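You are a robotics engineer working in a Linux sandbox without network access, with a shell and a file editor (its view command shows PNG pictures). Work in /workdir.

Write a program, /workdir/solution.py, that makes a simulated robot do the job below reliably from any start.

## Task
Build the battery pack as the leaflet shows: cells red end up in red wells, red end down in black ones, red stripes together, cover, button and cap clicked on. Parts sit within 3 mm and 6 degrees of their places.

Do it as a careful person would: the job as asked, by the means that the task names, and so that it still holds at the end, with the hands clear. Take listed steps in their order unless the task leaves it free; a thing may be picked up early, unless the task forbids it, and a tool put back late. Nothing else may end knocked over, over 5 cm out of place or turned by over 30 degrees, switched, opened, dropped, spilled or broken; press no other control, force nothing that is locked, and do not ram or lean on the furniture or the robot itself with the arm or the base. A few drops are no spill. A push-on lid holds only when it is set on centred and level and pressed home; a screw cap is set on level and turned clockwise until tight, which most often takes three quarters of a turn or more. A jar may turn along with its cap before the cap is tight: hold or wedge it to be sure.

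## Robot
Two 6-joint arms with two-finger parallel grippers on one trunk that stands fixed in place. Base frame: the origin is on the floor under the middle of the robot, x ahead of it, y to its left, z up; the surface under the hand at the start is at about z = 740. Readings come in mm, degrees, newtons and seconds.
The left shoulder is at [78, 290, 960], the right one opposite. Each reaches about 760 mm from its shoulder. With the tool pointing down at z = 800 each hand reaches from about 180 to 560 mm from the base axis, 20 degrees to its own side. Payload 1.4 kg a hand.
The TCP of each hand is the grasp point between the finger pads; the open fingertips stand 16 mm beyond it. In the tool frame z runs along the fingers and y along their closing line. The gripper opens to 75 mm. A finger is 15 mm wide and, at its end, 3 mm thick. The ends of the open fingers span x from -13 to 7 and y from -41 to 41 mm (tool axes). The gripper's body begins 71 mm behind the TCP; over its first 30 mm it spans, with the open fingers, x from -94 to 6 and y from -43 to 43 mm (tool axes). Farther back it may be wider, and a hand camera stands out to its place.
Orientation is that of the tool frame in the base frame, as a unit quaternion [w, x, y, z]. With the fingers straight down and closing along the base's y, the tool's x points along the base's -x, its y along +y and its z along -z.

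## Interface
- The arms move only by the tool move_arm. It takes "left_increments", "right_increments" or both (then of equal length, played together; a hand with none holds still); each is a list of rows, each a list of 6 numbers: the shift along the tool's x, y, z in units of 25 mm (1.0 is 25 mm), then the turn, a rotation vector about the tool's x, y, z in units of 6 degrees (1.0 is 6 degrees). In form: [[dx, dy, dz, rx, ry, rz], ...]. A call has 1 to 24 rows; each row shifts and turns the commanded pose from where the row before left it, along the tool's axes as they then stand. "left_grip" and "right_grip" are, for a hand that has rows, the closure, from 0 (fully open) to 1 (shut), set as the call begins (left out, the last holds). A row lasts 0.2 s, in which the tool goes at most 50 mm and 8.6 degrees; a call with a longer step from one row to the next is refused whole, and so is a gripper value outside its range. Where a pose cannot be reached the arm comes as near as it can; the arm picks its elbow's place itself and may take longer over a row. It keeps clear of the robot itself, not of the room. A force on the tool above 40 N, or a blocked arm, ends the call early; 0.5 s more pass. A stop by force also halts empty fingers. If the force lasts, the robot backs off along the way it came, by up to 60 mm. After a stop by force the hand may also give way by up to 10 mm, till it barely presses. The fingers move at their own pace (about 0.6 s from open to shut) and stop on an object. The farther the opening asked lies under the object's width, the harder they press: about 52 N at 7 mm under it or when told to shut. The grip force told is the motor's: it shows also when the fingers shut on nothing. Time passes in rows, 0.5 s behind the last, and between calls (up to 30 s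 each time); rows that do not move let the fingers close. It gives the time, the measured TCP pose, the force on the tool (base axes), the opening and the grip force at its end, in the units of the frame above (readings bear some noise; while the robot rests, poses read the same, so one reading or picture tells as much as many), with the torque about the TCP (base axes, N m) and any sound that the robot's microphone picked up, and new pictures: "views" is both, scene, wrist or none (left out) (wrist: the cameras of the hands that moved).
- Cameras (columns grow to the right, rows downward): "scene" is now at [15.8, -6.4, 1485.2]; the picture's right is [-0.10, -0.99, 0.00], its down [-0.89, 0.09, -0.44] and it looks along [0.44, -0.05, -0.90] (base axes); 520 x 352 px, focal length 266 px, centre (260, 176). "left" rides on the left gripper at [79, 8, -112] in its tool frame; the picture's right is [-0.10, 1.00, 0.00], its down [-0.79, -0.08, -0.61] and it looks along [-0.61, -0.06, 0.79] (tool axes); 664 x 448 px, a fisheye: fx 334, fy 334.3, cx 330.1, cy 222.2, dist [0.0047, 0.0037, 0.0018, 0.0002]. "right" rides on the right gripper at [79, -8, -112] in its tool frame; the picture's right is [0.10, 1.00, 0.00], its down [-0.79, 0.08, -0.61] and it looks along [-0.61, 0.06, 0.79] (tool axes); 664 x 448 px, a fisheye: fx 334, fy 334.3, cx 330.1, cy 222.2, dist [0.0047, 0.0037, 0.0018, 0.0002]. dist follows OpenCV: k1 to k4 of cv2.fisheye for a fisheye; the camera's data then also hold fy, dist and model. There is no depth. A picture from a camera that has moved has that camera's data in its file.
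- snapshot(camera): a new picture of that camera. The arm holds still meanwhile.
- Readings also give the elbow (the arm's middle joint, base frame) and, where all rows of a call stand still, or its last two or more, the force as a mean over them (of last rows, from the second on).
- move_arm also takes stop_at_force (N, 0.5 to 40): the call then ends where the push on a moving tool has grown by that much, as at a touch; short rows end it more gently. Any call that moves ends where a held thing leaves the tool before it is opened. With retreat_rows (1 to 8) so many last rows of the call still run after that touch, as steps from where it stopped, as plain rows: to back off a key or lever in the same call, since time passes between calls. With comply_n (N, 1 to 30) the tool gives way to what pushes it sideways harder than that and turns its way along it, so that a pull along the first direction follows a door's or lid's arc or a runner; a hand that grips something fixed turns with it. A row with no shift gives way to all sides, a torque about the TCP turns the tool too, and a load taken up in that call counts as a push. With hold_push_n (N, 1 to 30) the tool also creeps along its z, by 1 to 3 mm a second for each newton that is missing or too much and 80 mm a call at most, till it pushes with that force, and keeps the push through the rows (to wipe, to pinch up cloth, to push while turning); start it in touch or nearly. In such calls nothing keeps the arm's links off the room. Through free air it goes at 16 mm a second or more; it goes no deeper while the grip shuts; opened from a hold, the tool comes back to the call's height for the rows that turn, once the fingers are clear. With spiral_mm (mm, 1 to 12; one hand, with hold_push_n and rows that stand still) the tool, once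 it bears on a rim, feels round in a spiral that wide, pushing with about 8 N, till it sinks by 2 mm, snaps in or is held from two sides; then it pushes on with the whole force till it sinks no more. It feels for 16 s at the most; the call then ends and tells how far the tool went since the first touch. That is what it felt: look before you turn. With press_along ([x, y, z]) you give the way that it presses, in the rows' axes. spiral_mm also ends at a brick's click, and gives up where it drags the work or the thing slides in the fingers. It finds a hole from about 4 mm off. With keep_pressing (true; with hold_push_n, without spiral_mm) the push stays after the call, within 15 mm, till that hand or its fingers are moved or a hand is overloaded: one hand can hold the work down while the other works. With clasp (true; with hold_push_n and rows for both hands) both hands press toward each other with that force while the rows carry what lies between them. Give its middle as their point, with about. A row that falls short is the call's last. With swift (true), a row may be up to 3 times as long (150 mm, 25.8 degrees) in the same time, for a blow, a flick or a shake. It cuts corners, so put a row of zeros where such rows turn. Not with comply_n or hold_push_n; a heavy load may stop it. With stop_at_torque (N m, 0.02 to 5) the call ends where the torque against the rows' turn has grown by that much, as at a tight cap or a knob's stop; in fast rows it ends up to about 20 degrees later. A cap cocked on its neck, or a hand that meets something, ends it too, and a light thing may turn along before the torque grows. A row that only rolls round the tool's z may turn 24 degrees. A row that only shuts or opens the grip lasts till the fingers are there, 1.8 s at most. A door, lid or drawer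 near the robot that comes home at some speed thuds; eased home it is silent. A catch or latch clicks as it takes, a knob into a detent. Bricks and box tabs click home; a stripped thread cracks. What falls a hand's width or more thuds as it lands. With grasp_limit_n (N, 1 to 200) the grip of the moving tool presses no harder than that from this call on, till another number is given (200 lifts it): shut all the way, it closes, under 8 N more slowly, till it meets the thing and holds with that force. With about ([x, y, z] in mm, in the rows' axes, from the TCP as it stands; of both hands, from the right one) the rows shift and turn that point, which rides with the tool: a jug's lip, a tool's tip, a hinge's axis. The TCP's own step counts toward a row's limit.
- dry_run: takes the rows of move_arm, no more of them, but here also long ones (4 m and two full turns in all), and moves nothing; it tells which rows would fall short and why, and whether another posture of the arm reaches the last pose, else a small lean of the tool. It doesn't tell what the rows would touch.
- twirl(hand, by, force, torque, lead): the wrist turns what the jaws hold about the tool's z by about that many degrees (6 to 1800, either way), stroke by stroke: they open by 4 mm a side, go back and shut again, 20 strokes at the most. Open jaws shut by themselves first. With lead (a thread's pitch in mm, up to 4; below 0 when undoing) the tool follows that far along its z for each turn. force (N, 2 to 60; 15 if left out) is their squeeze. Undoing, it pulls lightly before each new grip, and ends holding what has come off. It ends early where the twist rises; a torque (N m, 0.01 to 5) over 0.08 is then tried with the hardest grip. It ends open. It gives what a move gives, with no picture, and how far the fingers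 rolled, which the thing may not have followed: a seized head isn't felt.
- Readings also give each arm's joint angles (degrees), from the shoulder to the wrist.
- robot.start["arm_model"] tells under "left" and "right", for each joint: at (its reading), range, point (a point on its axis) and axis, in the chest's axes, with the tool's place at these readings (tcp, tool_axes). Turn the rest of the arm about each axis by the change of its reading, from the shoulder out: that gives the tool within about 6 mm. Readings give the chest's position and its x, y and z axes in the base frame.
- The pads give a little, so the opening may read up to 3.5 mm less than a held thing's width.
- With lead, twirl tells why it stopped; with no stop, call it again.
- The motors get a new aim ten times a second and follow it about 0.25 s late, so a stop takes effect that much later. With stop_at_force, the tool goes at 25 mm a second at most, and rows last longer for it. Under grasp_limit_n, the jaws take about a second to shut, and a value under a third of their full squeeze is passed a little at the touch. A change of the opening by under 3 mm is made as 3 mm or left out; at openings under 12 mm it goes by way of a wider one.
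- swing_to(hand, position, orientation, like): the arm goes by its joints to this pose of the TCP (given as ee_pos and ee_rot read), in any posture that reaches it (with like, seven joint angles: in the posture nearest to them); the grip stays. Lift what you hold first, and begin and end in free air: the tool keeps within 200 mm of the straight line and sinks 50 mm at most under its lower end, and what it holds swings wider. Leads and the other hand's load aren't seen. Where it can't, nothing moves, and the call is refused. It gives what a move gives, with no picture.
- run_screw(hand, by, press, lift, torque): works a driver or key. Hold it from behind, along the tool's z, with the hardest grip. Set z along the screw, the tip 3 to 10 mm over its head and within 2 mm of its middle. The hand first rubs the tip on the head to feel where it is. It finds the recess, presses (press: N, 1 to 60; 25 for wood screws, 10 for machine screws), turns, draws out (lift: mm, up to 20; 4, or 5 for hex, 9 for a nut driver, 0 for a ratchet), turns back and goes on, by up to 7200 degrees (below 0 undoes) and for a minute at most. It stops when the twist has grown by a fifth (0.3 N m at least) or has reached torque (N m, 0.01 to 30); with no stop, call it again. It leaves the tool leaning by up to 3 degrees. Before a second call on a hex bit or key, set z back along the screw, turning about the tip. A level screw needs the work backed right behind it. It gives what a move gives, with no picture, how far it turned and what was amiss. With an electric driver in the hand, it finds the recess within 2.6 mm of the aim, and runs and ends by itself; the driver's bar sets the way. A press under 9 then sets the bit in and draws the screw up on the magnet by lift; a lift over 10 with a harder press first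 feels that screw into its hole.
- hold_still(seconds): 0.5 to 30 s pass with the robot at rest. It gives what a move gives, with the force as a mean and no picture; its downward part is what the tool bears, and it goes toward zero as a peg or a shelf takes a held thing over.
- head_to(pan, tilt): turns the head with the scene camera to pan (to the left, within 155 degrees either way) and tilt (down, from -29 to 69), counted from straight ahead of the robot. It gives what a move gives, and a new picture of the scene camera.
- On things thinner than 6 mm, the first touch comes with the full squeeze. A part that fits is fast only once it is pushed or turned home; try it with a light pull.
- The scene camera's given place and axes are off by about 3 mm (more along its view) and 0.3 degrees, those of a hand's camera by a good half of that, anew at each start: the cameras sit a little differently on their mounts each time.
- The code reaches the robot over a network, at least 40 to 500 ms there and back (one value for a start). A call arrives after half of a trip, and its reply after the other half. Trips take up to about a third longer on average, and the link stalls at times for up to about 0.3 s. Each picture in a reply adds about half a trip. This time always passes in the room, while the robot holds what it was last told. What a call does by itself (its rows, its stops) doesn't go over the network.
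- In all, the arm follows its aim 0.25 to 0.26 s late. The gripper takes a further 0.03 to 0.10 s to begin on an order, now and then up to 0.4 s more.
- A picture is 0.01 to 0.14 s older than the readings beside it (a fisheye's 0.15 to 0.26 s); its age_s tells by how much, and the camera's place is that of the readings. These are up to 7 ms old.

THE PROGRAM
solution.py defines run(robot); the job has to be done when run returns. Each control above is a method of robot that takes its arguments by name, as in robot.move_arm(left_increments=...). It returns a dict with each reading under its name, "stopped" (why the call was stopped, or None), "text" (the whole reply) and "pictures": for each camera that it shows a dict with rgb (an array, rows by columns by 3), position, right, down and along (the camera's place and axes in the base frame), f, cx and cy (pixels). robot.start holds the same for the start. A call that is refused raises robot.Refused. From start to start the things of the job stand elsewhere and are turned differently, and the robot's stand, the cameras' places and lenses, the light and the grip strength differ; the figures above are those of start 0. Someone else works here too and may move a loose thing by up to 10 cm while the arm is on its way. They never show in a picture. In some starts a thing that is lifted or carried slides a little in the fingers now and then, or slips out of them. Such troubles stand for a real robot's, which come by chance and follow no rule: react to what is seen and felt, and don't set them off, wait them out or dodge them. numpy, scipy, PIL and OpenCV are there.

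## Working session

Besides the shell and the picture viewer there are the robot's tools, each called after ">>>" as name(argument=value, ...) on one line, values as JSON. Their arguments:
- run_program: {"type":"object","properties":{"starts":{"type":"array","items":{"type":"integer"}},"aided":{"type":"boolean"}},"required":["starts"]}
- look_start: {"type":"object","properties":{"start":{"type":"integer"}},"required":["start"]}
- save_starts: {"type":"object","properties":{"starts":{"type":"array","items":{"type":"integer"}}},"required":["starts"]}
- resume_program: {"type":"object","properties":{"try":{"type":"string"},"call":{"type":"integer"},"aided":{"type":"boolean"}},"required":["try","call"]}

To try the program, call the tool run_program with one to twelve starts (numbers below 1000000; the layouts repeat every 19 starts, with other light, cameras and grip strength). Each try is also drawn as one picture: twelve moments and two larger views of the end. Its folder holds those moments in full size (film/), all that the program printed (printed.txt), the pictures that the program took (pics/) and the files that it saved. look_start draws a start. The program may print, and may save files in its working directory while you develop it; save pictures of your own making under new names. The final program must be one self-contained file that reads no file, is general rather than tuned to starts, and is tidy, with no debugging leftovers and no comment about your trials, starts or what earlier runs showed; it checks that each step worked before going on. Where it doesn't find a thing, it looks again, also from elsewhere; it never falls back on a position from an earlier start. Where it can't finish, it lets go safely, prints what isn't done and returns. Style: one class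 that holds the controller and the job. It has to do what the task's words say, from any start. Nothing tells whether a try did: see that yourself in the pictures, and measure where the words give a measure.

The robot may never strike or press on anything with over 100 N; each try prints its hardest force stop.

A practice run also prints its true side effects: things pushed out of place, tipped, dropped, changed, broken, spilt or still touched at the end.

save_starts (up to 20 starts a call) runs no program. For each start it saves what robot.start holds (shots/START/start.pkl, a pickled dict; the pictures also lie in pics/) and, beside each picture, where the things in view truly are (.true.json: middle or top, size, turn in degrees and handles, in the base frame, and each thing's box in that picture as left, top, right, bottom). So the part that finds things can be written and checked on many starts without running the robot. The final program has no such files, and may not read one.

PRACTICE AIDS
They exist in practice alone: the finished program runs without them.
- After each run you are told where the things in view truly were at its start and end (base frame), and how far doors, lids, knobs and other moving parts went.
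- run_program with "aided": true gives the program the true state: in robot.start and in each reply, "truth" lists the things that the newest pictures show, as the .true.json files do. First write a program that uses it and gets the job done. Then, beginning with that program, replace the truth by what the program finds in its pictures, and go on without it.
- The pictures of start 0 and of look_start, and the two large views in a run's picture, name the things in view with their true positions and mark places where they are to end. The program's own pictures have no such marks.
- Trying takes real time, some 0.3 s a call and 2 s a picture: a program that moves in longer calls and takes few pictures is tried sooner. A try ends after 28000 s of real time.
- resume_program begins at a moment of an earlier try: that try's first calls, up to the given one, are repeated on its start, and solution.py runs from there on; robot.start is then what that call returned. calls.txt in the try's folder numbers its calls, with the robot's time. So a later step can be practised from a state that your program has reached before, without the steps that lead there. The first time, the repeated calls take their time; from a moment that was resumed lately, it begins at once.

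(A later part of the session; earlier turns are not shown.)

```bash
cd /workdir && cat src/f_find.py src/g_paths.py
```

```text
# ---------------------------------------------------------------- finding things

def find_bench(view, board_z):
    """The bench's frame, which lies in the nest, from a picture of the head camera."""
    pixel = 4.0
    xs, ys = np.arange(-50, 950, pixel), np.arange(-850, 850, pixel)
    plane = np.stack([*np.meshgrid(xs, ys, indexing="ij"), np.full((len(xs), len(ys)), board_z)], -1)

    def detail(image):
        image = np.log(image.astype(np.float32) + 20)
        return np.tanh(4 * (cv2.GaussianBlur(image, (0, 0), 1) - cv2.GaussianBlur(image, (0, 0), 6)))

    seen = detail(sample(smoothed(view, 0.6), project(view, plane)))
    around = np.stack([*np.meshgrid(np.arange(-260, 261, pixel), np.arange(-460, 461, pixel), indexing="ij")], -1)
    rays = unit(np.c_[around.reshape(-1, 2), np.full(around[..., 0].size, -3000.0)])
    fits = []
    for yaw in range(-105, -74, 5):
        things = [thing(shape, turn("z", yaw)) for shape in (GROUND, BENCH, TRAY)]
        drawn = detail(cast(things, 3000 * UP, rays).colour.reshape(*around.shape[:2], 3))
        _, score, _, (column, row) = cv2.minMaxLoc(cv2.matchTemplate(seen, drawn, cv2.TM_CCOEFF_NORMED))
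        fits.append((score, shift(xs[row] + 260, ys[column] + 460, board_z) @ turn("z", yaw)))
    T = max(fits, key=lambda fit: fit[0])[1]
    return fit_things([thing(BENCH, T), thing(TRAY, T)], [view], [thing(GROUND, T)], spread(8, 8, 3, 0.01, 0.01, 2), True)


def find_leaflet(view, bench):
    """The leaflet stands on the table behind the board."""
    fits = [fit_things([thing(LEAFLET, bench @ shift(x, 185, -BOARD_HEIGHT + 4) @ turn("z", 90))], [view],
                       [thing(GROUND, bench)], spread(20, 25, 1, 0.5, 0.5, 5), True) for x in range(-120, 121, 60)]
    return max(fits, key=lambda fit: fit.support)


def find_camera(view, marks, others, cov):
    """A camera's pose from things whose poses are known; while the arm is little known, the search starts from many guesses."""
    doubt = np.sqrt(np.trace(cov[3:, 3:]))
    if doubt < 1.5:
        fit = fit_camera(view, marks, others, cov, doubt > 0.6)
        if fit.support > 0.68:
            return fit
        wider = fit_camera(view, marks, others, cov + spread(2, 2, 2, 0.5, 0.5, 0.5), True, (8, 5, 3))
        return wider if wider.support > fit.support + 0.05 else fit
    guess, fits = view.pose, []
    for twist in np.random.default_rng(0).multivariate_normal(np.zeros(6), cov, 40) * (np.arange(40) > 0)[:, None]:
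        fits.append(fit_camera(from_elsewhere(view, moved(guess, twist)), marks, others, cov, True, (8, 5, 3)))
        if len(fits) > 2 and max(fit.support for fit in fits) > 0.75:
            break
    return max(fits, key=lambda fit: fit.support)


def balance(view, things):
    """Sets a view's gain so that the board, or else the table, shows its usual colour."""
    height, width = view.rgb.shape[:2]
    pixels = np.stack(np.meshgrid(np.arange(8, width, 16), np.arange(8, height, 16)), -1).reshape(-1, 2)
    pixels = pixels[in_picture(view, pixels)]
    hit = cast([*things, *view.blockers], view.pose[:3, 3], rays_through(view, pixels))
    for colour in (BOARD, TABLE):
        on_it = pixels[(abs(hit.colour - colour) < 1).all(1) & (hit.depth < 900)]
        if len(on_it) > 25:
            seen = np.percentile(view.rgb[on_it[:, 1], on_it[:, 0]], 60, axis=0)
            view.gain = (np.array(colour) / np.maximum(seen, 10)).astype(np.float32)
            return


# ---------------------------------------------------------------- finding loose parts

UNLIKE = 5.0  # the most that a pixel can differ from a tone
TABLE_TOP = np.stack(np.meshgrid(np.arange(-530, 641, 5), np.arange(-230, 251, 5)), -1)  # in the bench's frame


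def tone(rgb):
    """A colour as two hues and a brightness, each in units of its usual scatter."""
    r, g, b = np.moveaxis(np.log(np.asarray(rgb, np.float32) + 12), -1, 0)
    return np.stack([(r - g) / 0.1, (g - b) / 0.15, g / 0.45], -1)


def mismatch(seen, expected, shiny=False):
    """How unlike two tones are, with allowance for glare."""
    change, to_white = seen - expected, tone((255, 255, 250)) - expected
    glare = np.clip((change * to_white).sum(-1) / (to_white ** 2).sum(-1), 0, np.where(shiny, np.float32(1), np.float32(0.3)))
    return np.minimum(0.5 * ((change - glare[..., None] * to_white) ** 2).sum(-1) + 2.5 * glare, UNLIKE)


def presence(part, view, others):
    """The share of a part's pixels that look more like it than like what is behind it; nan if too little shows."""
    corners = project(view, apply(part.pose, part.model.corners))
    pixels = np.stack(np.meshgrid(*np.linspace(corners.min(0), corners.max(0), 30).T), -1).reshape(-1, 2)
    pixels = pixels[in_picture(view, pixels)]
    rays, rest = rays_through(view, pixels), [*others, *view.blockers]
    there, gone = (cast(things, view.pose[:3, 3], rays) for things in ([part, *rest], rest))
    seen = tone(smoothed(view, 0.6)[tuple(pixels.round().astype(int).T[::-1])])
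    unlike_it, unlike_behind = (mismatch(seen, tone(hit.colour), hit.shiny) for hit in (there, gone))
    may_glare = there.shiny & (unlike_behind <= unlike_it) & (unlike_it < 3.5)
    telling = (there.thing == 0) & (mismatch(tone(there.colour), tone(gone.colour)) > 1.2) & ~may_glare
    return np.mean((unlike_it < unlike_behind)[telling]) if telling.sum() > 60 else np.nan


def level_at(bench, points):
    """The height of the board or the table under points."""
    on_board = (abs(apply(inv(bench), points)[..., :2] - BOARD_MIDDLE) < np.divide(BOARD_SIZE, 2)).all(-1)
    return bench[2, 3] - BOARD_HEIGHT * ~on_board


def settled(poses, size, bench):
    """Level boxes of this size, let down onto the board, the table, or the board's edge."""
    local = apply(inv(bench), poses[:, :3, 3])[:, :2] - BOARD_MIDDLE
    beyond = (local - local.clip(-np.divide(BOARD_SIZE, 2), np.divide(BOARD_SIZE, 2))) @ bench[:3, :2].T
    half = abs(np.einsum("ni,nij->nj", unit(beyond), poses[:, :3, :3])) @ size / 2
    slope = np.where(length(beyond) < half, np.minimum(BOARD_HEIGHT / (length(beyond) + half + 1e-6), 0.6), 0)
    drop = level_at(bench, poses[:, :3, 3]) + half * slope + size[2] / 2 - poses[:, 2, 3]
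    return moved(poses, np.c_[drop[:, None] * UP, np.cross(UP, unit(beyond)) * np.degrees(np.arcsin(slope))[:, None]])


def unexplained(view, known):
    """A half-size picture: its tones, how ill the known things explain them, and how far off those things are."""
    seen = tone(smoothed(view, 0.8)[::2, ::2])
    pixels = np.stack(np.meshgrid(np.arange(0, view.rgb.shape[1], 4), np.arange(0, view.rgb.shape[0], 4)), -1)
    things = [*known, *view.blockers]
    hit = cast(things, view.pose[:3, 3], rays_through(view, pixels.reshape(-1, 2)))
    motley = np.array([t.model in (LEAFLET, SURROUNDINGS, STAND, TRUNK, PALM) for t in things] + [True])[hit.thing]
    maps = np.c_[tone(hit.colour), hit.shiny, motley, hit.depth.clip(0, 3000)].reshape(*pixels.shape[:2], 6)
    maps = np.pad(maps.repeat(2, 0).repeat(2, 1), ((2, 2), (2, 2), (0, 0)), "edge").astype(np.float32)
    height, width = seen.shape[:2]
    near = [maps[i:i + height, j:j + width] for i, j in ((2, 2), (1, 1), (1, 4), (4, 1), (4, 4))]
    misfit = np.min([np.minimum(mismatch(seen, m[..., :3], m[..., 3] > 0), UNLIKE - 4.2 * m[..., 4]) for m in near], 0)
    misfit = np.minimum(misfit, mismatch(seen, tone(TEAL)) + 1)
    depth = np.where(in_picture(view, np.indices((height, width)).transpose(1, 2, 0)[..., ::-1] * 2), near[0][..., 5], 0)
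    return Record(view=view, image=np.dstack([seen, misfit]).astype(np.float32), depth=depth.astype(np.float32))


def read_off(evidence, points):
    """The tone and the misfit at points, given in two axes, and whether each point is in sight."""
    pixels = project(evidence.view, points) / 2
    values = sample(evidence.image, pixels)
    return values[..., :3], values[..., 3], length(points - evidence.view.pose[:3, 3]) < sample(evidence.depth, pixels) + 7


def skin(shape, rest):
    """Points all over a part that rests this way round, with their outward directions and tones."""
    low, high = apply(rest, shape.corners).min(0), apply(rest, shape.corners).max(0)
    rest, size = pose(-(low + high) / 2) @ rest, high - low
    filled = Record(**{**vars(shape), "solids": [Record(**{**vars(s), "holes": ()}) for s in shape.solids]})
    step, columns = np.sqrt((size[0] * size[1] + 2 * size[2] * size[:2].sum()) / 150), []
    for normal in np.vstack([np.eye(3), -np.eye(3)[:2]]):
        counts = np.where(normal == 0, np.ceil(size / step), 1).astype(int)
        grid = (np.indices(counts).reshape(3, -1).T + 0.5) / counts * size - size / 2
        rays = unit(grid - 3000 * normal)
        outer, inner = (cast([thing(m, rest)], 3000 * normal, rays) for m in (filled, shape))
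        k = np.flatnonzero(inner.thing == 0)
        area = np.prod((size / counts)[normal == 0])
        columns.append((3000 * normal + rays[k] * outer.depth[k, None], np.tile(area * normal, (len(k), 1)),
                        tone(inner.colour[k]), inner.shiny[k]))
    points, normals, tones, shiny = (np.concatenate(c) for c in zip(*columns))
    alike, share, main = mismatch(tones[:, None], tones) < 0.7, length(normals) * (0.4 + (normals[:, 2] > 0)), []
    share /= share.sum()
    while (alike @ share).max() > 0.15:
        main.append((alike @ share).argmax())
        share[alike[main[-1]]] = 0
    return Record(rest=rest, size=size, points=points, normals=normals, tones=tones, shiny=shiny, main=main)


def colour_gain(surface, poses, evidences):
    """By how much a part at each of the poses would explain the pictures better, and the area of it in sight."""
    points, gain, area = apply(poses, surface.points), 0, 0
    for evidence in evidences:
        seen, misfit, in_sight = read_off(evidence, points)
        toward = unit(apply(inv(poses), evidence.view.pose[:3, 3]))
        weight = np.maximum(toward @ surface.normals.T, 0) * in_sight / len(evidences)
        gain += (weight * np.clip(misfit - mismatch(seen, surface.tones, surface.shiny), -3, 3)).sum(1)
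        area += weight.sum(1)
    return gain, area


def likely_spots(surfaces, evidences, bench, count):
    """Where on the table top the pictures show a part's colours."""
    floor = apply(bench, np.dstack([TABLE_TOP, np.zeros(TABLE_TOP.shape[:2])]))
    floor[..., 2], best = level_at(bench, floor), -np.inf
    for surface in surfaces[::2]:
        total, weight = 0, 0.3
        for evidence in evidences:
            points = floor + UP * (surface.size[2] / 2 + surface.points[:, 2].mean())
            seen, misfit, in_sight = read_off(evidence, points)
            share = in_sight * (300 / length(points - evidence.view.pose[:3, 3])).clip(0, 1) ** 4
            fit = np.min([mismatch(seen, surface.tones[k], surface.shiny[k]) for k in surface.main], 0)
            total, weight = total + share * np.clip(misfit - fit, -2, 3), weight + share
        best = np.maximum(best, cv2.GaussianBlur(total / weight, (0, 0), surface.size[:2].min() / 20))
    spots = []
    while len(spots) < count and best.max() > 0.25:
        spots.append(floor[np.unravel_index(best.argmax(), best.shape)])
        best[length((floor - spots[-1])[..., :2]) < max(17, 0.55 * surfaces[0].size[:2].max())] = 0
    return spots


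def colour_pose(surface, spot, evidences, bench, count=120):
    """The pose near a spot at which a part's colours best explain the pictures: first at rest, then free."""
    rng, reach = np.random.default_rng(0), 0.2 * surface.size[:2].max()
    best = pose(spot) @ turn("z", np.arange(0, 360, 15))
    for shrink, free in ((1, 0), (0.7, 0), (0.5, 0), (0.3, 0), (0.3, 1), (0.2, 0.7), (0.13, 0.45), (0.08, 0.3), (0.05, 0.2)):
        twists = rng.standard_normal((count, 6)) * [reach * shrink, reach * shrink, 4 * free, 9 * free, 9 * free, 20 * shrink]
        poses = moved(best[np.arange(count) % len(best)], twists)
        poses[::4] = poses[::4] @ turn("z", 90 * rng.integers(1, 4, count // 4))
        if not free:
            poses = settled(pose(poses[:, :3, 3]) @ turn("z", heading(poses[:, :3, 0])), surface.size, bench)
        poses = np.vstack([poses, best[:3]]) if shrink < 1 else poses
        gain, area = colour_gain(surface, poses, evidences)
        order = np.argsort(-gain * (0.97 + 0.03 * (poses[:, 2, 2] > 0.9999)))[:int(3 + 12 * shrink)]
        best = poses[order]
    return Record(pose=best[0] @ surface.rest, gain=gain[order[0]], area=area[order[0]])


def nearest_evidence(evidences, point, count=5):
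    """The pictures that show a point from nearest by."""
    around = point + np.array([[(0, 0, 0), (15, 0, 0), (-15, 0, 0), (0, 15, 0), (0, -15, 0)]])
    showing = [e for e in evidences if read_off(e, around)[2].mean() > 0.5]
    return sorted(showing, key=lambda e: length(e.view.pose[:3, 3] - point))[:count]


def overlap(a, b):
    """Whether two things would have to share room."""
    return any(distance_to(apply(s.pose, 0.7 * s.model.points[::3] + 0.3 * s.model.middle), [t], 5).min() < -1
               or length(apply(s.pose, s.model.middle) - apply(t.pose, t.model.middle)) < 12 for s, t in ((a, b), (b, a)))


def resting_pose(shape, T, views, known, bench):
    """A loose part's pose by its edges. It lies level on the board or the table unless they clearly say otherwise."""
    free = fit_things([thing(shape, T)], views, known, spread(3, 3, 3, 5, 5, 5), True, (4, 3))
    middle, axes = apply(free.pose, shape.middle), np.vstack([free.pose[:3, :3].T, -free.pose[:3, :3].T])
    top = axes[axes[:, 2].argmax()]
    T = moved(free.pose @ pose(shape.middle), np.r_[0, 0, 0, unit(np.cross(top, UP)) * angle_between(top, UP)]) @ pose(-shape.middle)
    T[2, 3] += level_at(bench, middle) - apply(T, shape.corners)[:, 2].min()
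    level = fit_things([thing(shape, T)], views, known, spread(2, 2, 0.4, 0.1, 0.1, 4), True, (4, 3))
    return level if level.support > free.support - 0.04 and angle_between(top, UP) < 8 or level.support > free.support else free


def find_parts(wanted, views, known, bench, any_rest=False):
    """Looks for parts all over the table top. wanted lists one model for each part."""
    evidences, guesses, found = [unexplained(view, known) for view in views], [], []
    for shape in {id(shape): shape for shape in wanted}.values():
        surfaces = [skin(shape, rest) for rest in shape.rests + shape.odd_rests * any_rest]
        for spot in likely_spots(surfaces, evidences, bench, sum(w is shape for w in wanted) + 4):
            near = nearest_evidence(evidences, spot + UP * shape.high[2] * 0.7)
            guesses += [Record(shape=shape, views=[e.view for e in near], **vars(colour_pose(surface, spot, near, bench)))
                        for surface in surfaces if near]
    for guess in sorted(guesses, key=lambda guess: -guess.gain):
        part = thing(guess.shape, guess.pose)
        missing = sum(w is guess.shape for w in wanted) - sum(t.model is guess.shape for t in found)
        if missing and guess.gain > 0.4 * guess.area and not any(overlap(part, t) for t in found):
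            fit = max((resting_pose(guess.shape, guess.pose @ T, guess.views[:4], known + found, bench)
                       for T in guess.shape.lookalikes), key=lambda fit: fit.support)
            if fit.support > 0.56:
                found.append(thing(guess.shape, fit.pose))
    return found


# ---------------------------------------------------------------- room to move

def finger_cloud():
    """Balls (x, y, z, radius) that cover the finger at +y when the jaws are shut."""
    sections, balls = np.array(FINGER_SECTIONS), []
    for z in (16, 12, 8, 3, -3, -11, -20, -30, -40, -50, -62):
        front, back, thick = (np.interp(-z, -sections[:, 0], sections[:, k]) for k in (1, 2, 3))
        back = min(back, 2 - 0.98 * (16 - z))
        gap = 4 + (16 - z) / 10
        balls += [(x, y, z, (16 - z) / 30) for x in np.linspace(back, front, int((front - back) / gap) + 2)
                  for y in np.linspace(0, thick, int(thick / 12) + 2)]
    return np.array(balls)


FINGER_CLOUD = finger_cloud()
PALM_CLOUD = np.array([(x, y, z, 12) for x in np.linspace(-85, -2, 7) for y in np.linspace(-45, 45, 7) for z in (-73, -92)]
                      + [(x, 0, -140, 18) for x in range(0, 81, 16)]
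                      + [(86, y, -121, 32) for y in (-8, 8)]
                      + [(-44, 0, -125, 42), (-44, 0, -170, 48), (-44, 0, -230, 70)], float)


BODY_BALLS = ((88, 6, 0, -125, 26), (6, 4, 1, 10, 15), (-10, -2, 1, -20, 34), (-2, 16, 1, -55, 26),
              (-87, 19, 1, -58, 22), (-51, 10, 1, -51, 31))  # x, y, whether it moves with the jaws, z, radius


def hand_cloud(opening):
    one = FINGER_CLOUD + (0, opening / 2, 0, 0)
    return np.vstack([one, one * (1, -1, 1, 1), PALM_CLOUD])


OUTLINE = ConvexHull(hand_cloud(40)[:, :3] + np.outer(hand_cloud(40)[:, 3], (0, 0, 1))).vertices


def part_cloud(shape, T):
    """Points on a part's edges, for a part that lies at T in the tool frame."""
    points = shape.points[~shape.hollow]
    points = points[np.unique(np.round(points / 7), axis=0, return_index=True)[1]]
    return np.c_[apply(T, points), np.zeros(len(points))]


def distance_to(points, things, most):
    """How far points are from the nearest of the things, up to a limit; hollows count as filled."""
    gap, low, high = np.full(len(points), float(most)), points.min(0), points.max(0)
    for t in things:
        middle = apply(t.pose, t.model.middle)
        if length(middle - middle.clip(low, high)) > t.model.radius + most:
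            continue
        local = apply(inv(t.pose), points)
        near = np.flatnonzero(((local > t.model.low - most) & (local < t.model.high + most)).all(1))
        for solid in t.model.solids if len(near) else ():
            if not solid.painted:
                gap[near] = np.minimum(gap[near], (local[near] @ solid.normals.T - solid.offsets).max(1))
    return gap


def clearance(tools, cloud, things, most=40):
    """The room that is left round a cloud of balls, for each of the tool poses."""
    points, gap = apply(tools, cloud[:, :3]), np.empty(np.shape(tools)[:-2] + (len(cloud),))
    for group in (cloud[:, 3] <= 12, cloud[:, 3] > 12):
        if group.any():
            some = points[..., group, :]
            gap[..., group] = distance_to(some.reshape(-1, 3), things, most + cloud[group, 3].max()).reshape(some.shape[:-1])
    return np.minimum((gap - cloud[:, 3]).min(-1), most)


def body_room(hand, q, opening):
    """How far the hand is from where the robot would stop it short of its shelf or of the arm's foot."""
    tool, room = tool_at(hand, q), np.inf
    for x, y, with_jaws, z, radius in BODY_BALLS:
        for side in (-1, 1):
            ball = tool[..., :3, 3] + tool[..., :3, :3] @ (x, 0, z) + side * np.asarray(y + with_jaws * opening / 2)[..., None] * tool[..., :3, 1]
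            shelf = length(np.maximum(abs(ball) - (150, 421, 853), 0))
            foot = length(ball[..., :2] - (59, 300 * SIDE[hand])) - 50
            room = np.minimum(room, np.minimum(shelf, foot) - radius)
    return room


def travelled(tools):
    """The way covered along tool poses; a turn counts as the way of the hand's far corners."""
    twist = twist_between(tools[:-1], tools[1:])
    return np.r_[0, np.cumsum(np.maximum(length(twist[:, :3]), 5.0 * length(twist[:, 3:])) + 1e-6)]


def resampled(values, at, places):
    return np.stack([np.interp(places, at, column) for column in values.T], -1)


def raised(hand, calibration, q, height):
    """Joint angles along a lift by this height, drawn in toward the shoulder where the reach ends."""
    T, way = true_tool(hand, calibration, q), [q]
    inward = unit((np.multiply(SHOULDER, (1, SIDE[hand], 1)) - T[:3, 3]) * (1, 1, 0))
    for up in np.linspace(0, height, int(np.ceil(height / 15)) + 1)[1:]:
        options = readings_for(hand, calibration, pose(up * UP + np.outer(np.arange(0, 160, 4), inward)) @ T)
        fine = np.flatnonzero(range_left(options) > min(2, range_left(q)) - 0.01)
        way += [options[fine[0]]] if len(fine) else []
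    return way


def swing(hand, first, last, opening):
    """Joint angles from first to last, with the arm reaching out on the way where the hand would meet the robot."""
    bulge = np.outer(np.sqrt(1 - np.linspace(-1, 1, 16) ** 2), (0, 1, -1, 0, 0, 0))
    ways = np.linspace(first, last, 16) + np.multiply.outer((0, 8, 16, 24, 32), bulge)
    room = np.where(range_left(ways[:, 1:-1]) > 0, body_room(hand, ways[:, 1:-1], opening), -np.inf)
    return ways[np.minimum(room - 15, 0).sum(1).argmax()]


def find_path(hand, calibration, start, goal, cloud, opening, things, lowest, margin=20):
    """Joint angles from start to goal, up, over and down again, as low as leaves room; with the room left."""
    def room_at(q):
        return np.minimum(clearance(true_tool(hand, calibration, q), cloud, things), body_room(hand, q, opening) + margin - 8)

    ends = true_tool(hand, calibration, np.array([start, goal]))
    lows, at_ends = apply(ends, cloud[:, :3])[..., 2].min(1), room_at(np.array([start, goal]))
    lowest = np.clip(lowest, lows.min(), lows.min() + length(ends[1, :2, 3] - ends[0, :2, 3]) / 2)
    best = None
    for level in lowest + np.r_[0, 20:260:25]:
        first, last = (raised(hand, calibration, q, max(0, level - low)) for q, low in zip((start, goal), lows))
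        corners = np.array(first[:-1] + list(swing(hand, first[-1], last[-1], opening)) + last[-2::-1])
        way = travelled(true_tool(hand, calibration, corners))
        places = np.linspace(0, way[-1], int(way[-1] / 9) + 3)
        path = resampled(corners, way, places)
        room = room_at(path)
        wanted = np.minimum(margin, np.minimum(at_ends[0] - 1.5 + 0.2 * np.maximum(places - 70, 0),
                                               at_ends[1] - 1.5 + 0.2 * np.maximum(way[-1] - places - 70, 0)))
        found = Record(joints=path, way=places, room=room, lack=(wanted - room).max())
        best = found if best is None or found.lack < best.lack - 1 else best
        if found.lack <= 0:
            break
    return best


def paced(path, fastest=40.0):
    """One set of joint angles for each row: slow at the ends and where room is scarce."""
    step = np.clip(1.2 * path.room, 9, fastest)
    step[[0, -1]] = 7
    step = np.sqrt((step ** 2 + 22 * abs(path.way[:, None] - path.way)).min(1))
    rows = np.r_[0, np.cumsum(np.diff(path.way) * 2 / (step[1:] + step[:-1]))]
    return resampled(path.joints, rows, np.linspace(0, rows[-1], int(np.ceil(rows[-1])) + 1)[1:])


def viewpoints(hand, mount, point, distance):
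    """Tool poses from which the hand's camera sees a point clear of the fingers, with their awkwardness."""
    yaw, lean = (a.ravel() for a in np.meshgrid(np.arange(-100, 101, 20), np.arange(-20, 51, 10)))
    outward = heading(point - np.multiply(SHOULDER, (1, SIDE[hand], 1)))
    seen_at = mount[:3, 3] + distance * np.array([-np.sin(np.radians(16)), 0, np.cos(np.radians(16))])
    tools = pose(point) @ turn("z", outward / 2 + yaw) @ turn("y", -lean) @ POINTING_DOWN @ pose(-seen_at)
    return tools, (yaw / 40) ** 2 + ((lean + 5) / 20) ** 2
```

```bash
cd /workdir && cat src/h_plan.py; cat dev/log.py dev/full.py; cat rib.py
```

```text
# ---------------------------------------------------------------- ways to hold the parts

TIP = FINGER_SECTIONS[0][0]
FRONT_CORNER = shift(-FINGER_SECTIONS[0][1], 0, -TIP)  # the tool, seen from the fingertips' corner on the camera's side
LEANS = range(-45, 46, 15)
BACK_OFF = 50  # the fingers come and go in a straight line from this far back
THIN, SKEWS = 3, np.array([0, 16, -16, 32, -32])  # the jaws may meet a thin wall askew: it turns as they shut


def grip(T, width, cost, gap):
    """A grasp; held is the tool's pose in the part. A part that rests with `up` on top is met at another pose, and rocks."""
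    return Record(held=T, met=T, rocked=T, up=np.zeros(3), width=width, opening=min(width + gap, 75), cost=cost)


def pinches(site, width, bite, leans=LEANS, cost=0.0, gap=14):
    """Grasps that close along the site's y and come down its z, or lean; the tips end `bite` below the site."""
    grasps = []
    for lean in leans:
        beyond = (bite - 6 * abs(np.sin(np.radians(lean)))) / np.cos(np.radians(lean)) if abs(lean) < 40 else bite - 2.5
        grasps += [grip(site @ turn("y", lean) @ POINTING_DOWN @ turn("z", flip) @ shift(z=beyond - TIP),
                        width, cost + (lean / 30) ** 2, gap) for flip in (0, 180)]
    return grasps


def all_round(middle, long, width, high, bite, cost=1.0):
    """Grasps across the width of a box, at its sides and its corners."""
    grasps = []
    for quarter, (a, b) in enumerate([(long, high), (high, long)] * 2):
        x, z, side = max(a / 2 - bite, 0), max(b / 2 - bite, 0), middle @ turn("y", 90 * quarter)
        grasps += pinches(side @ shift(z=z), width, bite, (-30, 0, 30), cost)
        grasps += pinches(side @ shift(x, 0, z) @ turn("y", 45), width, bite / 1.4, (-10, 0, 10), cost + 1)
    return grasps


def all_ways(middle, size, bite):
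    """Grasps of a box across each of its widths that the jaws can span."""
    axes = ((turn("z", 90), (1, 0, 2)), (np.eye(4), (0, 1, 2)), (turn("x", 90), (0, 2, 1)))
    return [grasp for frame, order in axes if size[order[1]] < 62
            for grasp in all_round(middle @ frame, *np.take(size, order), bite)]


def rocking_pinches(rim, width, bite, leans, heel, cost):
    """Pinches of a level wall at its rim by a hand that slants down to it. As the jaws shut, the part rocks up on its heel."""
    grasps = []
    for slant in (15, 30):
        span = (width + bite * np.sin(np.radians(slant))) / np.cos(np.radians(slant))
        for grasp in pinches(rim @ shift(z=-bite / 2), width, bite / 2, leans, cost + slant / 30, span - width + 11):
            local, grasp.up = inv(rim) @ grasp.held @ shift(3.5), rim[:3, 1]
            grasp.met = rim @ shift(y=-width / 2) @ turn("x", -slant) @ shift(y=span / 2) @ local
            grasp.held = rim @ local @ shift(z=0.1 * slant)
            grasp.rocked = rim @ pose(heel) @ turn("x", -slant) @ inv(rim @ pose(heel)) @ grasp.held
            grasps += [grasp] * int(local[2, 0] < 0.01)
    return grasps


def lying_cover_grasps():
    """On its side the cover is too wide for the jaws. They take a wall at the open end, or what lies beside the window."""
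    grasps = []
    for side in (np.eye(4), turn("z", 180)):
        ends = [(x, 2, 26, 1, *spot) for x in (59, -59) for spot in ((20, -14, 11.7), (30, -5, 15), (45, 5, 18))]
        ends += [(-42.75 * side[0, 0], 34.5, 16, -1, *spot) for spot in ((25, -7, 75.5), (35, -5, 70.5), (45, 0, 68))]
        for x, width, gap, inward, lean, y, z in ends:
            corner = side @ shift(x, y, z) @ turn("x", 90 - inward * lean) @ turn("z", 90 * inward)
            grasps.append(grip(corner @ FRONT_CORNER, width, 1.5, gap))
        grasps += rocking_pinches(side @ shift(-11 * side[0, 0], 21.5, 81), 14, 8, (-30, -15, 0, 15, 30), (0, -50, -81), 1)
        grasps += rocking_pinches(side @ shift(0, 27.5, 0) @ turn("y", 180), 2, 14, (-40, -20, 0, 20, 40), (0, -56, -81), 2)
    return grasps


def well_pinches():
    """Grasps of the cradle with one finger outside an end and one in a middle well, as deep as it fits."""
    return [grip(shift(31.3, y, 24.6 - depth) @ turn("z", side) @ shift(-ahead) @ turn("y", -lean) @ POINTING_DOWN @ FRONT_CORNER,
                 49.7, cost, 11)
            for y in (-PITCH / 2, PITCH / 2) for side in (-90, 90)
            for lean, depth, ahead, cost in ((-6, 3, 8.1, 10), (0, 4.2, 7.9, 8), (10, 6, 6.6, 5), (20, 6.6, 5, 4), (30, 6.6, 3.4, 5))]


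def describe(part, name, symmetry, grasps, usual=(), odd=(), lookalikes=()):
    """Adds what the finder and the planner know of a part. Its rests are upright, the usual others, and odd ones."""
    part.name, part.grasps, part.turns = name, grasps, turn("z", np.arange(symmetry) * 360 / symmetry)
    part.rests, part.odd_rests, part.lookalikes = [np.eye(4), *usual], list(odd), [np.eye(4), *lookalikes]
    part.skews = SKEWS[:1 + 4 * any(grasp.width < THIN for grasp in grasps)]


FLIPPED, SIDES, ENDS = turn("x", 180), turn("x", np.array([90, -90])), turn("y", np.array([90, -90]))
describe(CRADLE, "cradle", 2, [g for x in (0, -21.5, 21.5) for g in pinches(shift(x, 0, 19.5), 48, 5, cost=abs(x) / 40)]
         + well_pinches() + all_ways(shift(z=12.3), (112, 48, 24.6), 6), odd=(FLIPPED, SIDES[0], ENDS[0]))
describe(CELL, "cell", 24, [g for end in (shift(z=59.5), shift(z=5.5) @ FLIPPED) for g in pinches(end, 18, 5.5, range(0, 31, 15))]
         + [g for end in (shift(z=57), shift(z=8) @ FLIPPED) for g in pinches(end, 18, 4.5, (45, 55))]
         + pinches(shift(z=32.5) @ ENDS[0], 18, 4.5, (-30, -15, 0, 15, 30), 1)
         + pinches(shift(z=32.5) @ SIDES[0], 65, 4.5, (0,), 3), usual=(FLIPPED, SIDES[0]))
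describe(CARRIER, "contact carrier", 1, [g for x in (0, 22) for g in pinches(shift(x, 0, 6.5), 47.6, 4, cost=x / 40)]
         + [g for x, y in PINS for s in (1, -1) for a in range(0, 180, 30)
            for g in pinches(shift(x, s * y, 20.5) @ turn("z", a), 5.2, 5, (-30, 0, 30), 5)]
         + all_round(shift(z=5.3), 112, 47.6, 10.7, 4.5), odd=(FLIPPED, *SIDES, *ENDS))
for bar, bar_name in ((NARROW_BAR, "narrow bus bar"), (WIDE_BAR, "wide bus bar")):
    describe(bar, bar_name, 2, pinches(shift(z=8), 1.2, 4.5), lookalikes=[turn("z", 90)] * (bar is WIDE_BAR))
describe(CIRCUIT, "circuit board", 1, [g for a in (0, 90) for g in pinches(shift(-11, 0, 11.5) @ turn("z", a), 25.3, 5.5)],
         odd=(FLIPPED,))
describe(COVER, "cover", 1, [g for x in (0, -25, 25) for g in pinches(shift(x, 0, 68), 57, 10, cost=abs(x) / 40, gap=18)]
         + all_round(shift(z=40.5), 120, 57, 81, 13) + lying_cover_grasps(), usual=SIDES, odd=(FLIPPED, *ENDS),
         lookalikes=[shift(z=81) @ FLIPPED])
describe(BUTTON, "button", 2, pinches(shift(z=11.5), 23.9, 4) + pinches(shift(z=11.5) @ turn("z", 90), 16.1, 4)
         + all_ways(shift(z=7.7), (16.1, 23.9, 15.5), 4), odd=(SIDES[0],))
describe(CAP, "cap", 4, pinches(shift(z=9), 34, 3.7) + all_ways(shift(z=6.3), (34, 34, 12.7), 4), odd=(SIDES[0],))


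def seat(part, base, x=0.0, y=0.0, z=0.0, rise=15.0, drop=0.0, aside=0.0, press=None, flipped=False):
    """A part's place in the pack and what it sits on.

    The seat's mouth lies `rise` above that place, and the part is let go `drop` above it. It comes down to the
    mouth `aside` along the pack, clear of the posts. A part that clicks on is pressed at the point `press`.
    """
    return Record(part=part, base=base, place=shift(x, y, z + 65 * flipped) @ turn("x", 180 * flipped), rise=rise, drop=drop,
                  aside=aside, press=press)


TRAY_SEAT = seat(TRAY, None)
SEATS = [seat(CRADLE, TRAY, z=2.9, rise=11.3),
         *(seat(CELL, CRADLE, x, y, 4.8, rise=22.7, drop=13, flipped=not red) for x, y, red in WELLS),
         seat(CARRIER, CRADLE, z=61.6, rise=8.2),
         *(seat(bar, CARRIER, x, z=72.3, rise=2.6, aside=aside)
           for bar, (x, _), aside in zip((NARROW_BAR, WIDE_BAR, WIDE_BAR), POCKETS, (-4, 4, -4))),
         seat(CIRCUIT, CARRIER, z=86.3, rise=4),
         seat(COVER, TRAY, z=15.2, rise=76, press=(14, 0, 81)),
         seat(BUTTON, COVER, 42.4, z=97.2, rise=5, press=(0, 0, 15.5)),
         seat(CAP, COVER, -11, z=96.7, rise=10, press=(0, 0, 12.7))]


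# ---------------------------------------------------------------- choosing hands, grasps and stops

STOP_COST = 7.0
SNUG = 8.0  # how far the jaws open beyond a part where room is scarce
LIFT, HOVER = 25.0, 14.0  # how far a part is lifted from its rest, and held over the mouth of its seat


def free_spots(bench, things, radius, count=12):
    """Well spread places on the board with most room round them."""
    half = np.divide(BOARD_SIZE, 2) - 0.75 * radius - 8
    grid = np.stack(np.meshgrid(np.arange(-half[0], half[0], 12), np.arange(-half[1], half[1], 12)), -1).reshape(-1, 2)
    points = apply(bench, np.c_[grid + BOARD_MIDDLE, np.zeros(len(grid))])
    others = [t for t in things if t.model not in FLOORS]
    room = distance_to(points + 10 * UP, others, radius + 60) - radius
    room -= np.maximum(0, abs(points[:, 1]) - 250) / 4 + abs(points[:, 0] - 370) / 30
    spots = []
    while len(spots) < count and room.max() > -0.3 * radius - 5:
        spots.append(points[room.argmax()])
        room[length(points - spots[-1]) < 60] = -np.inf
    return spots


def resting_places(shape, spots):
    """The ways to set a part down at some spots, with how unwelcome each is."""
    places, costs = [], []
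    for k, rest in enumerate(shape.rests + shape.odd_rests):
        corners = apply(rest, shape.corners)
        low, size = corners.min(0), np.ptp(corners, axis=0)
        upright = abs(rest[2, 2]) > 0.9
        for yaw in range(0, 360 // len(shape.turns) if upright else 360, 20):
            places += [pose(spot) @ turn("z", yaw) @ pose(-low - size * (0.5, 0.5, 0)) @ rest for spot in spots]
            costs += [0.5 * size[2] / size[:2].min() + 2 * (k >= len(shape.rests)) + 6 * (shape is CELL and not upright)] * len(spots)
    return np.reshape(places, (-1, 4, 4)), np.array(costs)


def posture_cost(hand, calibration, tools, opening, rise):
    """How awkward it is to come to tool poses in a straight line, and to rise from them; infinite out of reach."""
    stages = np.stack([tools, tools @ shift(z=-BACK_OFF), pose(np.multiply.outer(rise, UP)) @ tools])
    q = joints_for(hand, inv(shoulder_error(hand, calibration)) @ stages) - calibration[6:12]
    left, room = range_left(q).min(0), np.full(len(tools), -np.inf)
    fine = left > 3
    room[fine] = body_room(hand, readings_for(hand, calibration, stages[:, fine]), np.broadcast_to(opening, len(tools))[fine]).min(0)
    stretched = 12 * np.exp((27 - q[..., 2].min(0)) / 5)
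    cost = 3 * np.exp(-left / 5) + stretched + ((q[0, :, 4] - 90) / 45) ** 2 + (q[0, :, 5] / 110) ** 2
    return np.where(room > -8, cost + 8 * np.exp(-room.clip(-8) / 7), np.inf)


def crowding_cost(tools, opening, things, least):
    """How near the open hand comes to things on its straight way to tool poses; infinite where it would touch."""
    floor = [t for t in things if t.model in FLOORS]
    stages, cloud = tools[:, None] @ shift(z=-np.array([0, 15, BACK_OFF])), hand_cloud(opening)
    room = clearance(stages, cloud, [t for t in things if t.model not in (*FLOORS, TRUNK)], 14).min(1)
    floor_room = clearance(tools, cloud, floor, 14)
    return np.where((room > least) & (floor_room > 0), 8 * np.exp(-(room - least) / 3) + 2 * np.exp(-floor_room / 2), np.inf)


def barred_cost(hand, tools, barred):
    """Tool poses near those that have failed are shunned."""
    return sum(6.0 * (length(twist_between(tools, tool) / [15, 15, 15, 12, 12, 12]) < 1)
               for name, tool in barred if name == hand and len(tools))


def askew(tools, skew):
    """Tool poses turned about the upright line through the fingertips."""
    tips = tools @ shift(z=TIP - 3)
    return moved(tips, np.multiply.outer(skew, np.eye(6)[5])) @ shift(z=3 - TIP)


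def stages(grasp, rest, skew=0):
    """The tool's poses at a resting part, with the jaws open and with them shut."""
    rocks = rest[2, :3] @ grasp.up > 0.7
    return askew(rest @ np.array([grasp.met, grasp.rocked] if rocks else [grasp.held] * 2), skew)


def plan_moves(part, goal, things, bench, calibrations, barred, lift=LIFT, cramped=False):
    """The cheapest chain of moves that brings a loose part to its seat, or None.

    Each move names a hand, a grasp and the part's pose as it is taken and as it is let go; between two moves the
    part rests on the board. Costs for each place (0 the start, 1 the seat, then the stops), way round, hand and
    grasp are spread by value iteration, and the room at a place is only checked once a chain uses it. barred lists
    tool poses that have failed. A cramped part is taken with as little room as the fingers have at a seat.
    """
    shape, grasps = part.model, part.model.grasps
    held, met, up, own, openings = (np.array([getattr(g, name) for g in grasps])
                                    for name in ("held", "met", "up", "cost", "opening"))
    thin = np.array([g.width < THIN and g.met is g.held for g in grasps])
    turns, skews = np.tile(shape.turns, (len(shape.skews), 1, 1)), shape.skews.repeat(len(shape.turns))
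    stops, stop_costs = resting_places(shape, free_spots(bench, things, np.hypot(*shape.high[:2])))
    start = part.pose @ turn("z", (shape is CELL) * heading(part.pose[2]))
    places = np.vstack([[start, goal.pose], stops])
    rises = np.r_[lift, goal.rise + HOVER, np.full(len(stops), LIFT)]
    costs = np.full((len(places), len(turns), 2, len(grasps)), np.inf)
    outline = np.array([[apply(T, hand_cloud(g.opening)[OUTLINE, :3]) for g, T in zip(grasps, some)] for some in (held, met)])
    checked = np.zeros((len(places), len(grasps)), bool)

    def tools_at(place, way, grasp):
        rests = places[place] @ turns[way]
        rocks = (rests[:, 2, :3] * up[grasp]).sum(-1) > 0.7
        return askew(rests @ np.where(rocks[:, None, None], met[grasp], held[grasp]), skews[way])

    def weigh(some):
        ups = (places[some, None] @ turns)[..., 2, :]
        lowest = (np.einsum("ptc,kgnc->kptgn", ups[..., :3], outline) - hand_cloud(0)[OUTLINE, 3]).min(-1).max(0) + ups[..., 3:]
        place, way, grasp = np.nonzero((lowest > bench[2, 3] - BOARD_HEIGHT * (some < 2)[:, None, None])
                                       & ((skews == 0)[:, None] | (some == 0)[:, None, None] & thin))
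        tools = tools_at(some[place], way, grasp)
        for h, hand in enumerate(HANDS):
            cost = posture_cost(hand, calibrations[hand], tools, openings[grasp], rises[some[place]])
            cost += own[grasp] / 2 + abs(skews[way]) / 8 + barred_cost(hand, tools, barred)
            costs[some[place], way, h, grasp] = cost

    def leeway(place, grasp):
        snug = place == 1 or place == 0 and cramped and grasp.met is grasp.held
        return (grasp.width + SNUG, -1.5) if snug else (grasp.opening, 1.5)

    def check(place, grasp):
        ways, checked[place, grasp] = np.flatnonzero(np.isfinite(costs[place, :, :, grasp]).any(1)), True
        if len(ways):
            tools = tools_at(place, ways, grasp)
            opening, least = leeway(place, grasps[grasp])
            poses = tools @ inv(held[grasp]) if place == 0 else places[place]
            room = clearance(poses, part_cloud(shape, np.eye(4)), [t for t in things if t.model not in FLOORS])
            touches = room < (10 if place > 1 else np.where(skews[ways] == 0, -np.inf, 3))
            costs[place, ways, :, grasp] += np.where(touches, np.inf, crowding_cost(tools, opening, things, least))[:, None]

    def cheapest():
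        best, to_go, chains = costs.min(1), np.r_[np.inf, 0, np.full(len(stops), np.inf)], []
        for _ in range(4):
            holding = best + to_go[:, None, None]
            taking = (best + holding.min(0)).reshape(len(places), -1)
            chains.append((holding.argmin(0), taking.argmin(1), taking[0].min()))
            to_go = np.r_[np.inf, np.inf, taking[2:].min(1) + STOP_COST + stop_costs]
        count = int(np.argmin([total for _, _, total in chains]))
        place, chain = 0, []
        for target, choice, _ in chains[count::-1]:
            h, grasp = divmod(choice[place], len(grasps))
            chain.append((place, target[h, grasp], h, grasp))
            place = target[h, grasp]
        return chain, chains[count][2]

    weigh(np.arange(2))
    with_stops = False
    while True:
        chain, total = cheapest()
        fresh = {(place, grasp) for *ends, _, grasp in chain for place in ends if not checked[place, grasp]}
        if np.isfinite(total) and fresh:
            for entry in fresh:
                check(*entry)
        elif total > STOP_COST + 3 and len(stops) and not with_stops:
            with_stops = True
            for some in np.array_split(np.arange(2, len(places)), 1 + costs.size // 30000):
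                weigh(some)
        else:
            break
    moves = []
    for first, last, h, grasp in chain if np.isfinite(total) else ():
        taken, left = costs[[first, last], :, h, grasp].argmin(1)
        moves.append(Record(hand=HANDS[h], grasp=grasps[grasp], seats=last == 1, cost=total, skew=skews[taken],
                            opening=leeway(first, grasps[grasp])[0], lift=rises[first],
                            taken=places[first] @ turns[taken], left=places[last] @ turns[left]))
    return moves or None


# ======== development harness ========
import pickle as _pk, time as _tm, traceback as _tb, io as _io, glob as _gl, os as _os
np.set_printoptions(suppress=True,precision=1,linewidth=220)
_MODELS={k:v for k,v in list(globals().items()) if isinstance(v,Record) and hasattr(v,'solids')}
_MODELS.update({'F%d'%k:v for k,v in FINGERS.items()}); _MODELS['TRAY_SEAT']=TRAY_SEAT
_MODELS.update({'S%d'%k:v for k,v in enumerate(SEATS)})
_NAME={id(v):k for k,v in _MODELS.items()}
class _P(_pk.Pickler):
    def persistent_id(s,o): return _NAME.get(id(o)) if isinstance(o,Record) else None
    def reducer_override(s,o): return (__import__('types').SimpleNamespace,(),vars(o)) if isinstance(o,Record) else NotImplemented
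class _U(_pk.Unpickler):
    def persistent_load(s,k): return _MODELS[k]
    def find_class(s,m,n): return Record if n=='SimpleNamespace' else super().find_class(m,n)
def _dump(o,f,mode='wb'):
    with open(f,mode) as h: _P(h).dump(o)
class _Robot:
    def __init__(s,r,n=0): s.r,s.n,s.start,s.Refused,s.last,s.truth=r,n,r.start,r.Refused,r.start,{}
    def __getattr__(s,name):
        def f(**k):
            out=getattr(s.r,name)(**k); s.n+=1
            if 'clock' in out: s.last=out
            if out.get('stopped'): _log('STOPPED',name,out['stopped'],'|',repr(out['text'][:200]))
            if out.get('heard'): _log('SOUND',out['heard'])
            if 'truth' in out: s.truth=out['truth']
            return out
        return f
_LOG=None; _R=None
def _log(*a):
    print('%d %.0fs'%(_R.n,_R.last['clock']),*a,file=_LOG,flush=True)
def _instrument(b):
    G=globals(); fits=[]; last=[None]; pres=[np.nan]
    def wrap(name,after=None,before=None):
        if not hasattr(b,name): return
        f=getattr(b,name)
        def g(*a,**k):
            c=before(*a,**k) if before else None
            r=f(*a,**k)
            if after: after(r,c,*a,**k)
            return r
        setattr(b,name,g)
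    def spy(name,then):
        f=G[name]
        def g(*a,**k):
            r=f(*a,**k); then(r,*a); return r
        G[name]=g
    spy('find_camera',lambda r,*a:fits.append(r)); spy('fit_things',lambda r,*a:last.__setitem__(0,r)); spy('presence',lambda r,*a:pres.__setitem__(0,r))
    def said(s,*a): Exception.__init__(s,*a); _log('SETBACK',*a)
    Setback.__init__=said; Stuck.__init__=said
    def snap(view,tag,things):
        _dump(dict(n=view.n,hand=view.hand,tag=tag,view=Record(**{**vars(view),'rgb':int(view.rgb[::7,::7].sum())}),things=[thing(t.model,t.pose) for t in things],truth=_R.truth),'looks.pkl','ab')
    def look_after(v,c,hand):
        v.n,v.hand=_R.n,hand; arm=b.arms[hand]; f=fits[-1]; msg=''
        if arm.held: msg='held %.2f %s%s'%(last[0].support,twist_between(inv(arm.held.grasp.held),arm.held.in_tool),' SLID' if arm.held.gripped is arm.held.in_tool else '')
        _log('  look',hand[0],'%.2f/%d'%(f.support,f.count),'jump',twist_between(c[0],b.tool(hand))[:3],msg); snap(v,'look',b.things())
    look=b.look
    def guarded(hand):
        pic=b.reading['pictures'].get(hand); T=b.tool(hand); held=b.arms[hand].held
        try: return look(hand)
        except Setback:
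            if pic:
                v=make_view(pic,T@b.arms[hand].mount); v.n,v.hand,v.blockers,v.gain=_R.n,hand,hand_things(T,b.opening(hand))+[thing(held.model,T@held.in_tool)],b.arms[hand].gain; snap(v,'lost',b.things())
            raise
    b.look=guarded
    wrap('look',look_after,lambda hand:(b.tool(hand),_tm.process_time()))
    def refit_after(r,c,part,views,cov,*a):
        view=views[-1]
        _log('  refit',_NAME[id(part.model)],'%.2f/%d/%.2f'%(last[0].support,last[0].count,pres[0]),twist_between(c@pose(part.model.middle),last[0].pose@pose(part.model.middle)),'' if r else 'NOT SHOWN')
        snap(view,'refit',b.things(part)+[thing(part.model,last[0].pose)])
    wrap('refit',refit_after,lambda part,*a:part.pose)
    def force(hand): return np.array(b.reading[hand+'_ft_force']).round().astype(int)
    wrap('glide',lambda r,c,hand,*tools,**k:_log('  glide miss',twist_between(tools[-1],b.tool(hand))[:3],'F',force(hand)))
    wrap('push',lambda r,c,hand,f,*a,**k:_log('  push %.0f N moved'%length(f).max(),twist_between(c,b.tool(hand)),'F',force(hand)) if length(f).max()>0 else None,lambda hand,*a,**k:b.tool(hand))
    def lower_after(r,c,hand,seat,*a):
        T=b.tool(hand)@b.arms[hand].held.in_tool; _log(' lower',r,'height %.1f'%b.height_over(hand,seat),'off',apply(inv(b.pack[0].pose),apply(T,seat.part.middle))[:2]-apply(seat.place,seat.part.middle)[:2])
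    wrap('lower',lower_after)
    def play_after(r,c,commands,*a,**k):
        for h,q in commands.items(): _dump(dict(n=_R.n,hand=h,q0=c[h],rows=q,q1=b.joints(h),held=b.arms[h].held is not None),'plays.pkl','ab')
    wrap('play',play_after,lambda commands,*a,**k:{h:b.joints(h) for h in commands})
    wrap('set_jaws',lambda r,c,hand,o:_log('  jaws %.1f -> %.1f, %.0f N'%(o,b.reading[hand+'_width'],b.reading[hand+'_finger_force'])))
    wrap('travel',lambda r,c,hand,*a,**k:_log('  TRAVEL FAILED',hand) if not r else None)
    wrap('take',None,lambda part,m:_log('TAKE',part.model.name,m.hand,'grasp',part.model.grasps.index(m.grasp),'w',m.grasp.width,'skew',m.skew,'seats',m.seats,'cost %.1f'%m.cost,apply(inv(b.bench.pose),part.pose[:3,3])))
    wrap('set_down',None,lambda hand,left:_log('SET DOWN',apply(inv(b.bench.pose),left[:3,3]),left[2,:3]))
    wrap('press_on',None,lambda part:_log('PRESS ON'))
    def sits_after(r,c,part,view):
        m=pose(part.model.middle); _log(' sits',r,twist_between(b.place_of(part.seat)@part.way_round@m,part.pose@m),'pack',np.array([presence(t,view,b.things(t)) for t in b.pack])*100//1)
    wrap('sits',sits_after)
    wrap('insert',None,lambda seat,m:_log('INSERT',SEATS.index(seat)))
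    wrap('search',lambda r,c,*a:_log('search: missing',[m.name for m in b.missing()],'cpu %.0f'%(_tm.process_time()-c)),lambda *a:_tm.process_time())
    def save(seat):
        _dump(dict(n=_R.n,**{k:v for k,v in vars(b).items() if not callable(v) and k not in ('robot','reading')}),'state%d.pkl'%SEATS.index(seat))
        _log('== seat',SEATS.index(seat),seat.part.name)
    wrap('install',None,save)
def _begin(robot,state=None):
    global _LOG,_R
    _LOG=open('log.txt','w'); S=_U(open(state,'rb')).load() if state else None
    _R=_Robot(robot,S['n'] if S else 0)
    if S:
        b=PackBuilder.__new__(PackBuilder); b.robot,b.reading=_R,robot.start; vars(b).update(S)
    else: b=PackBuilder(_R)
    _instrument(b); return b
def _report(b):
    _log('END with',len(b.pack)-1,'parts, cpu %.0f'%_tm.process_time()); print('END with',len(b.pack)-1)
def run(robot):
    b=_begin(robot)
    try: b.build()
    except Exception: _log(_tb.format_exc()); print(_tb.format_exc()[-600:])
    _report(b)
from rv import *
import os
def faces(v,part,others):
    out=[]
    for k in range(4):
        F=part.pose@pose(BUTTON.middle)@turn('y',90*k)@shift(z=7.8)
        g=np.stack(np.meshgrid(np.arange(-6.5,6.6,.25),np.linspace(-8,8,17),[0.],indexing='ij'),-1)[:,:,0]
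        P=apply(F,g); to=unit(v.pose[:3,3]-F[:3,3]); loc=to@F[:3,:3]
        if loc[2]<.25: continue
        px=project(v,P); 
        if not in_picture(v,px).all(): continue
        hit=cast([part,*others,*v.blockers],v.pose[:3,3],unit(P[::6,::4].reshape(-1,3)-v.pose[:3,3]))
        if (hit.thing!=0).mean()>.05: continue
        im=np.log(sample(v.rgb.astype(np.float32),px)[...,:2].sum(-1)+20); prof=im.mean(1)
        out.append((k,loc,length(v.pose[:3,3]-F[:3,3]),prof))
    return out
R=[]
for d in sorted(glob.glob('runs/01[67]_*')):
    r=d[5:8]+'_'+d.split('start')[1]; d,L=looks(r)
    for n,l in L.items():
        c=[t for t in l['things'] if t.model is BUTTON]
        if c and length(c[0].pose[:3,3]-l['view'].pose[:3,3])<260 and l['tag']=='refit' and l['things'][-1].model is BUTTON:
            v,th=get(d,L,n); part=th[-1]
            for f in faces(v,part,th[:-1]): R.append((r,n,*f))
pickle.dump(R,open('v/rib.pkl','wb')); print(len(R))
```

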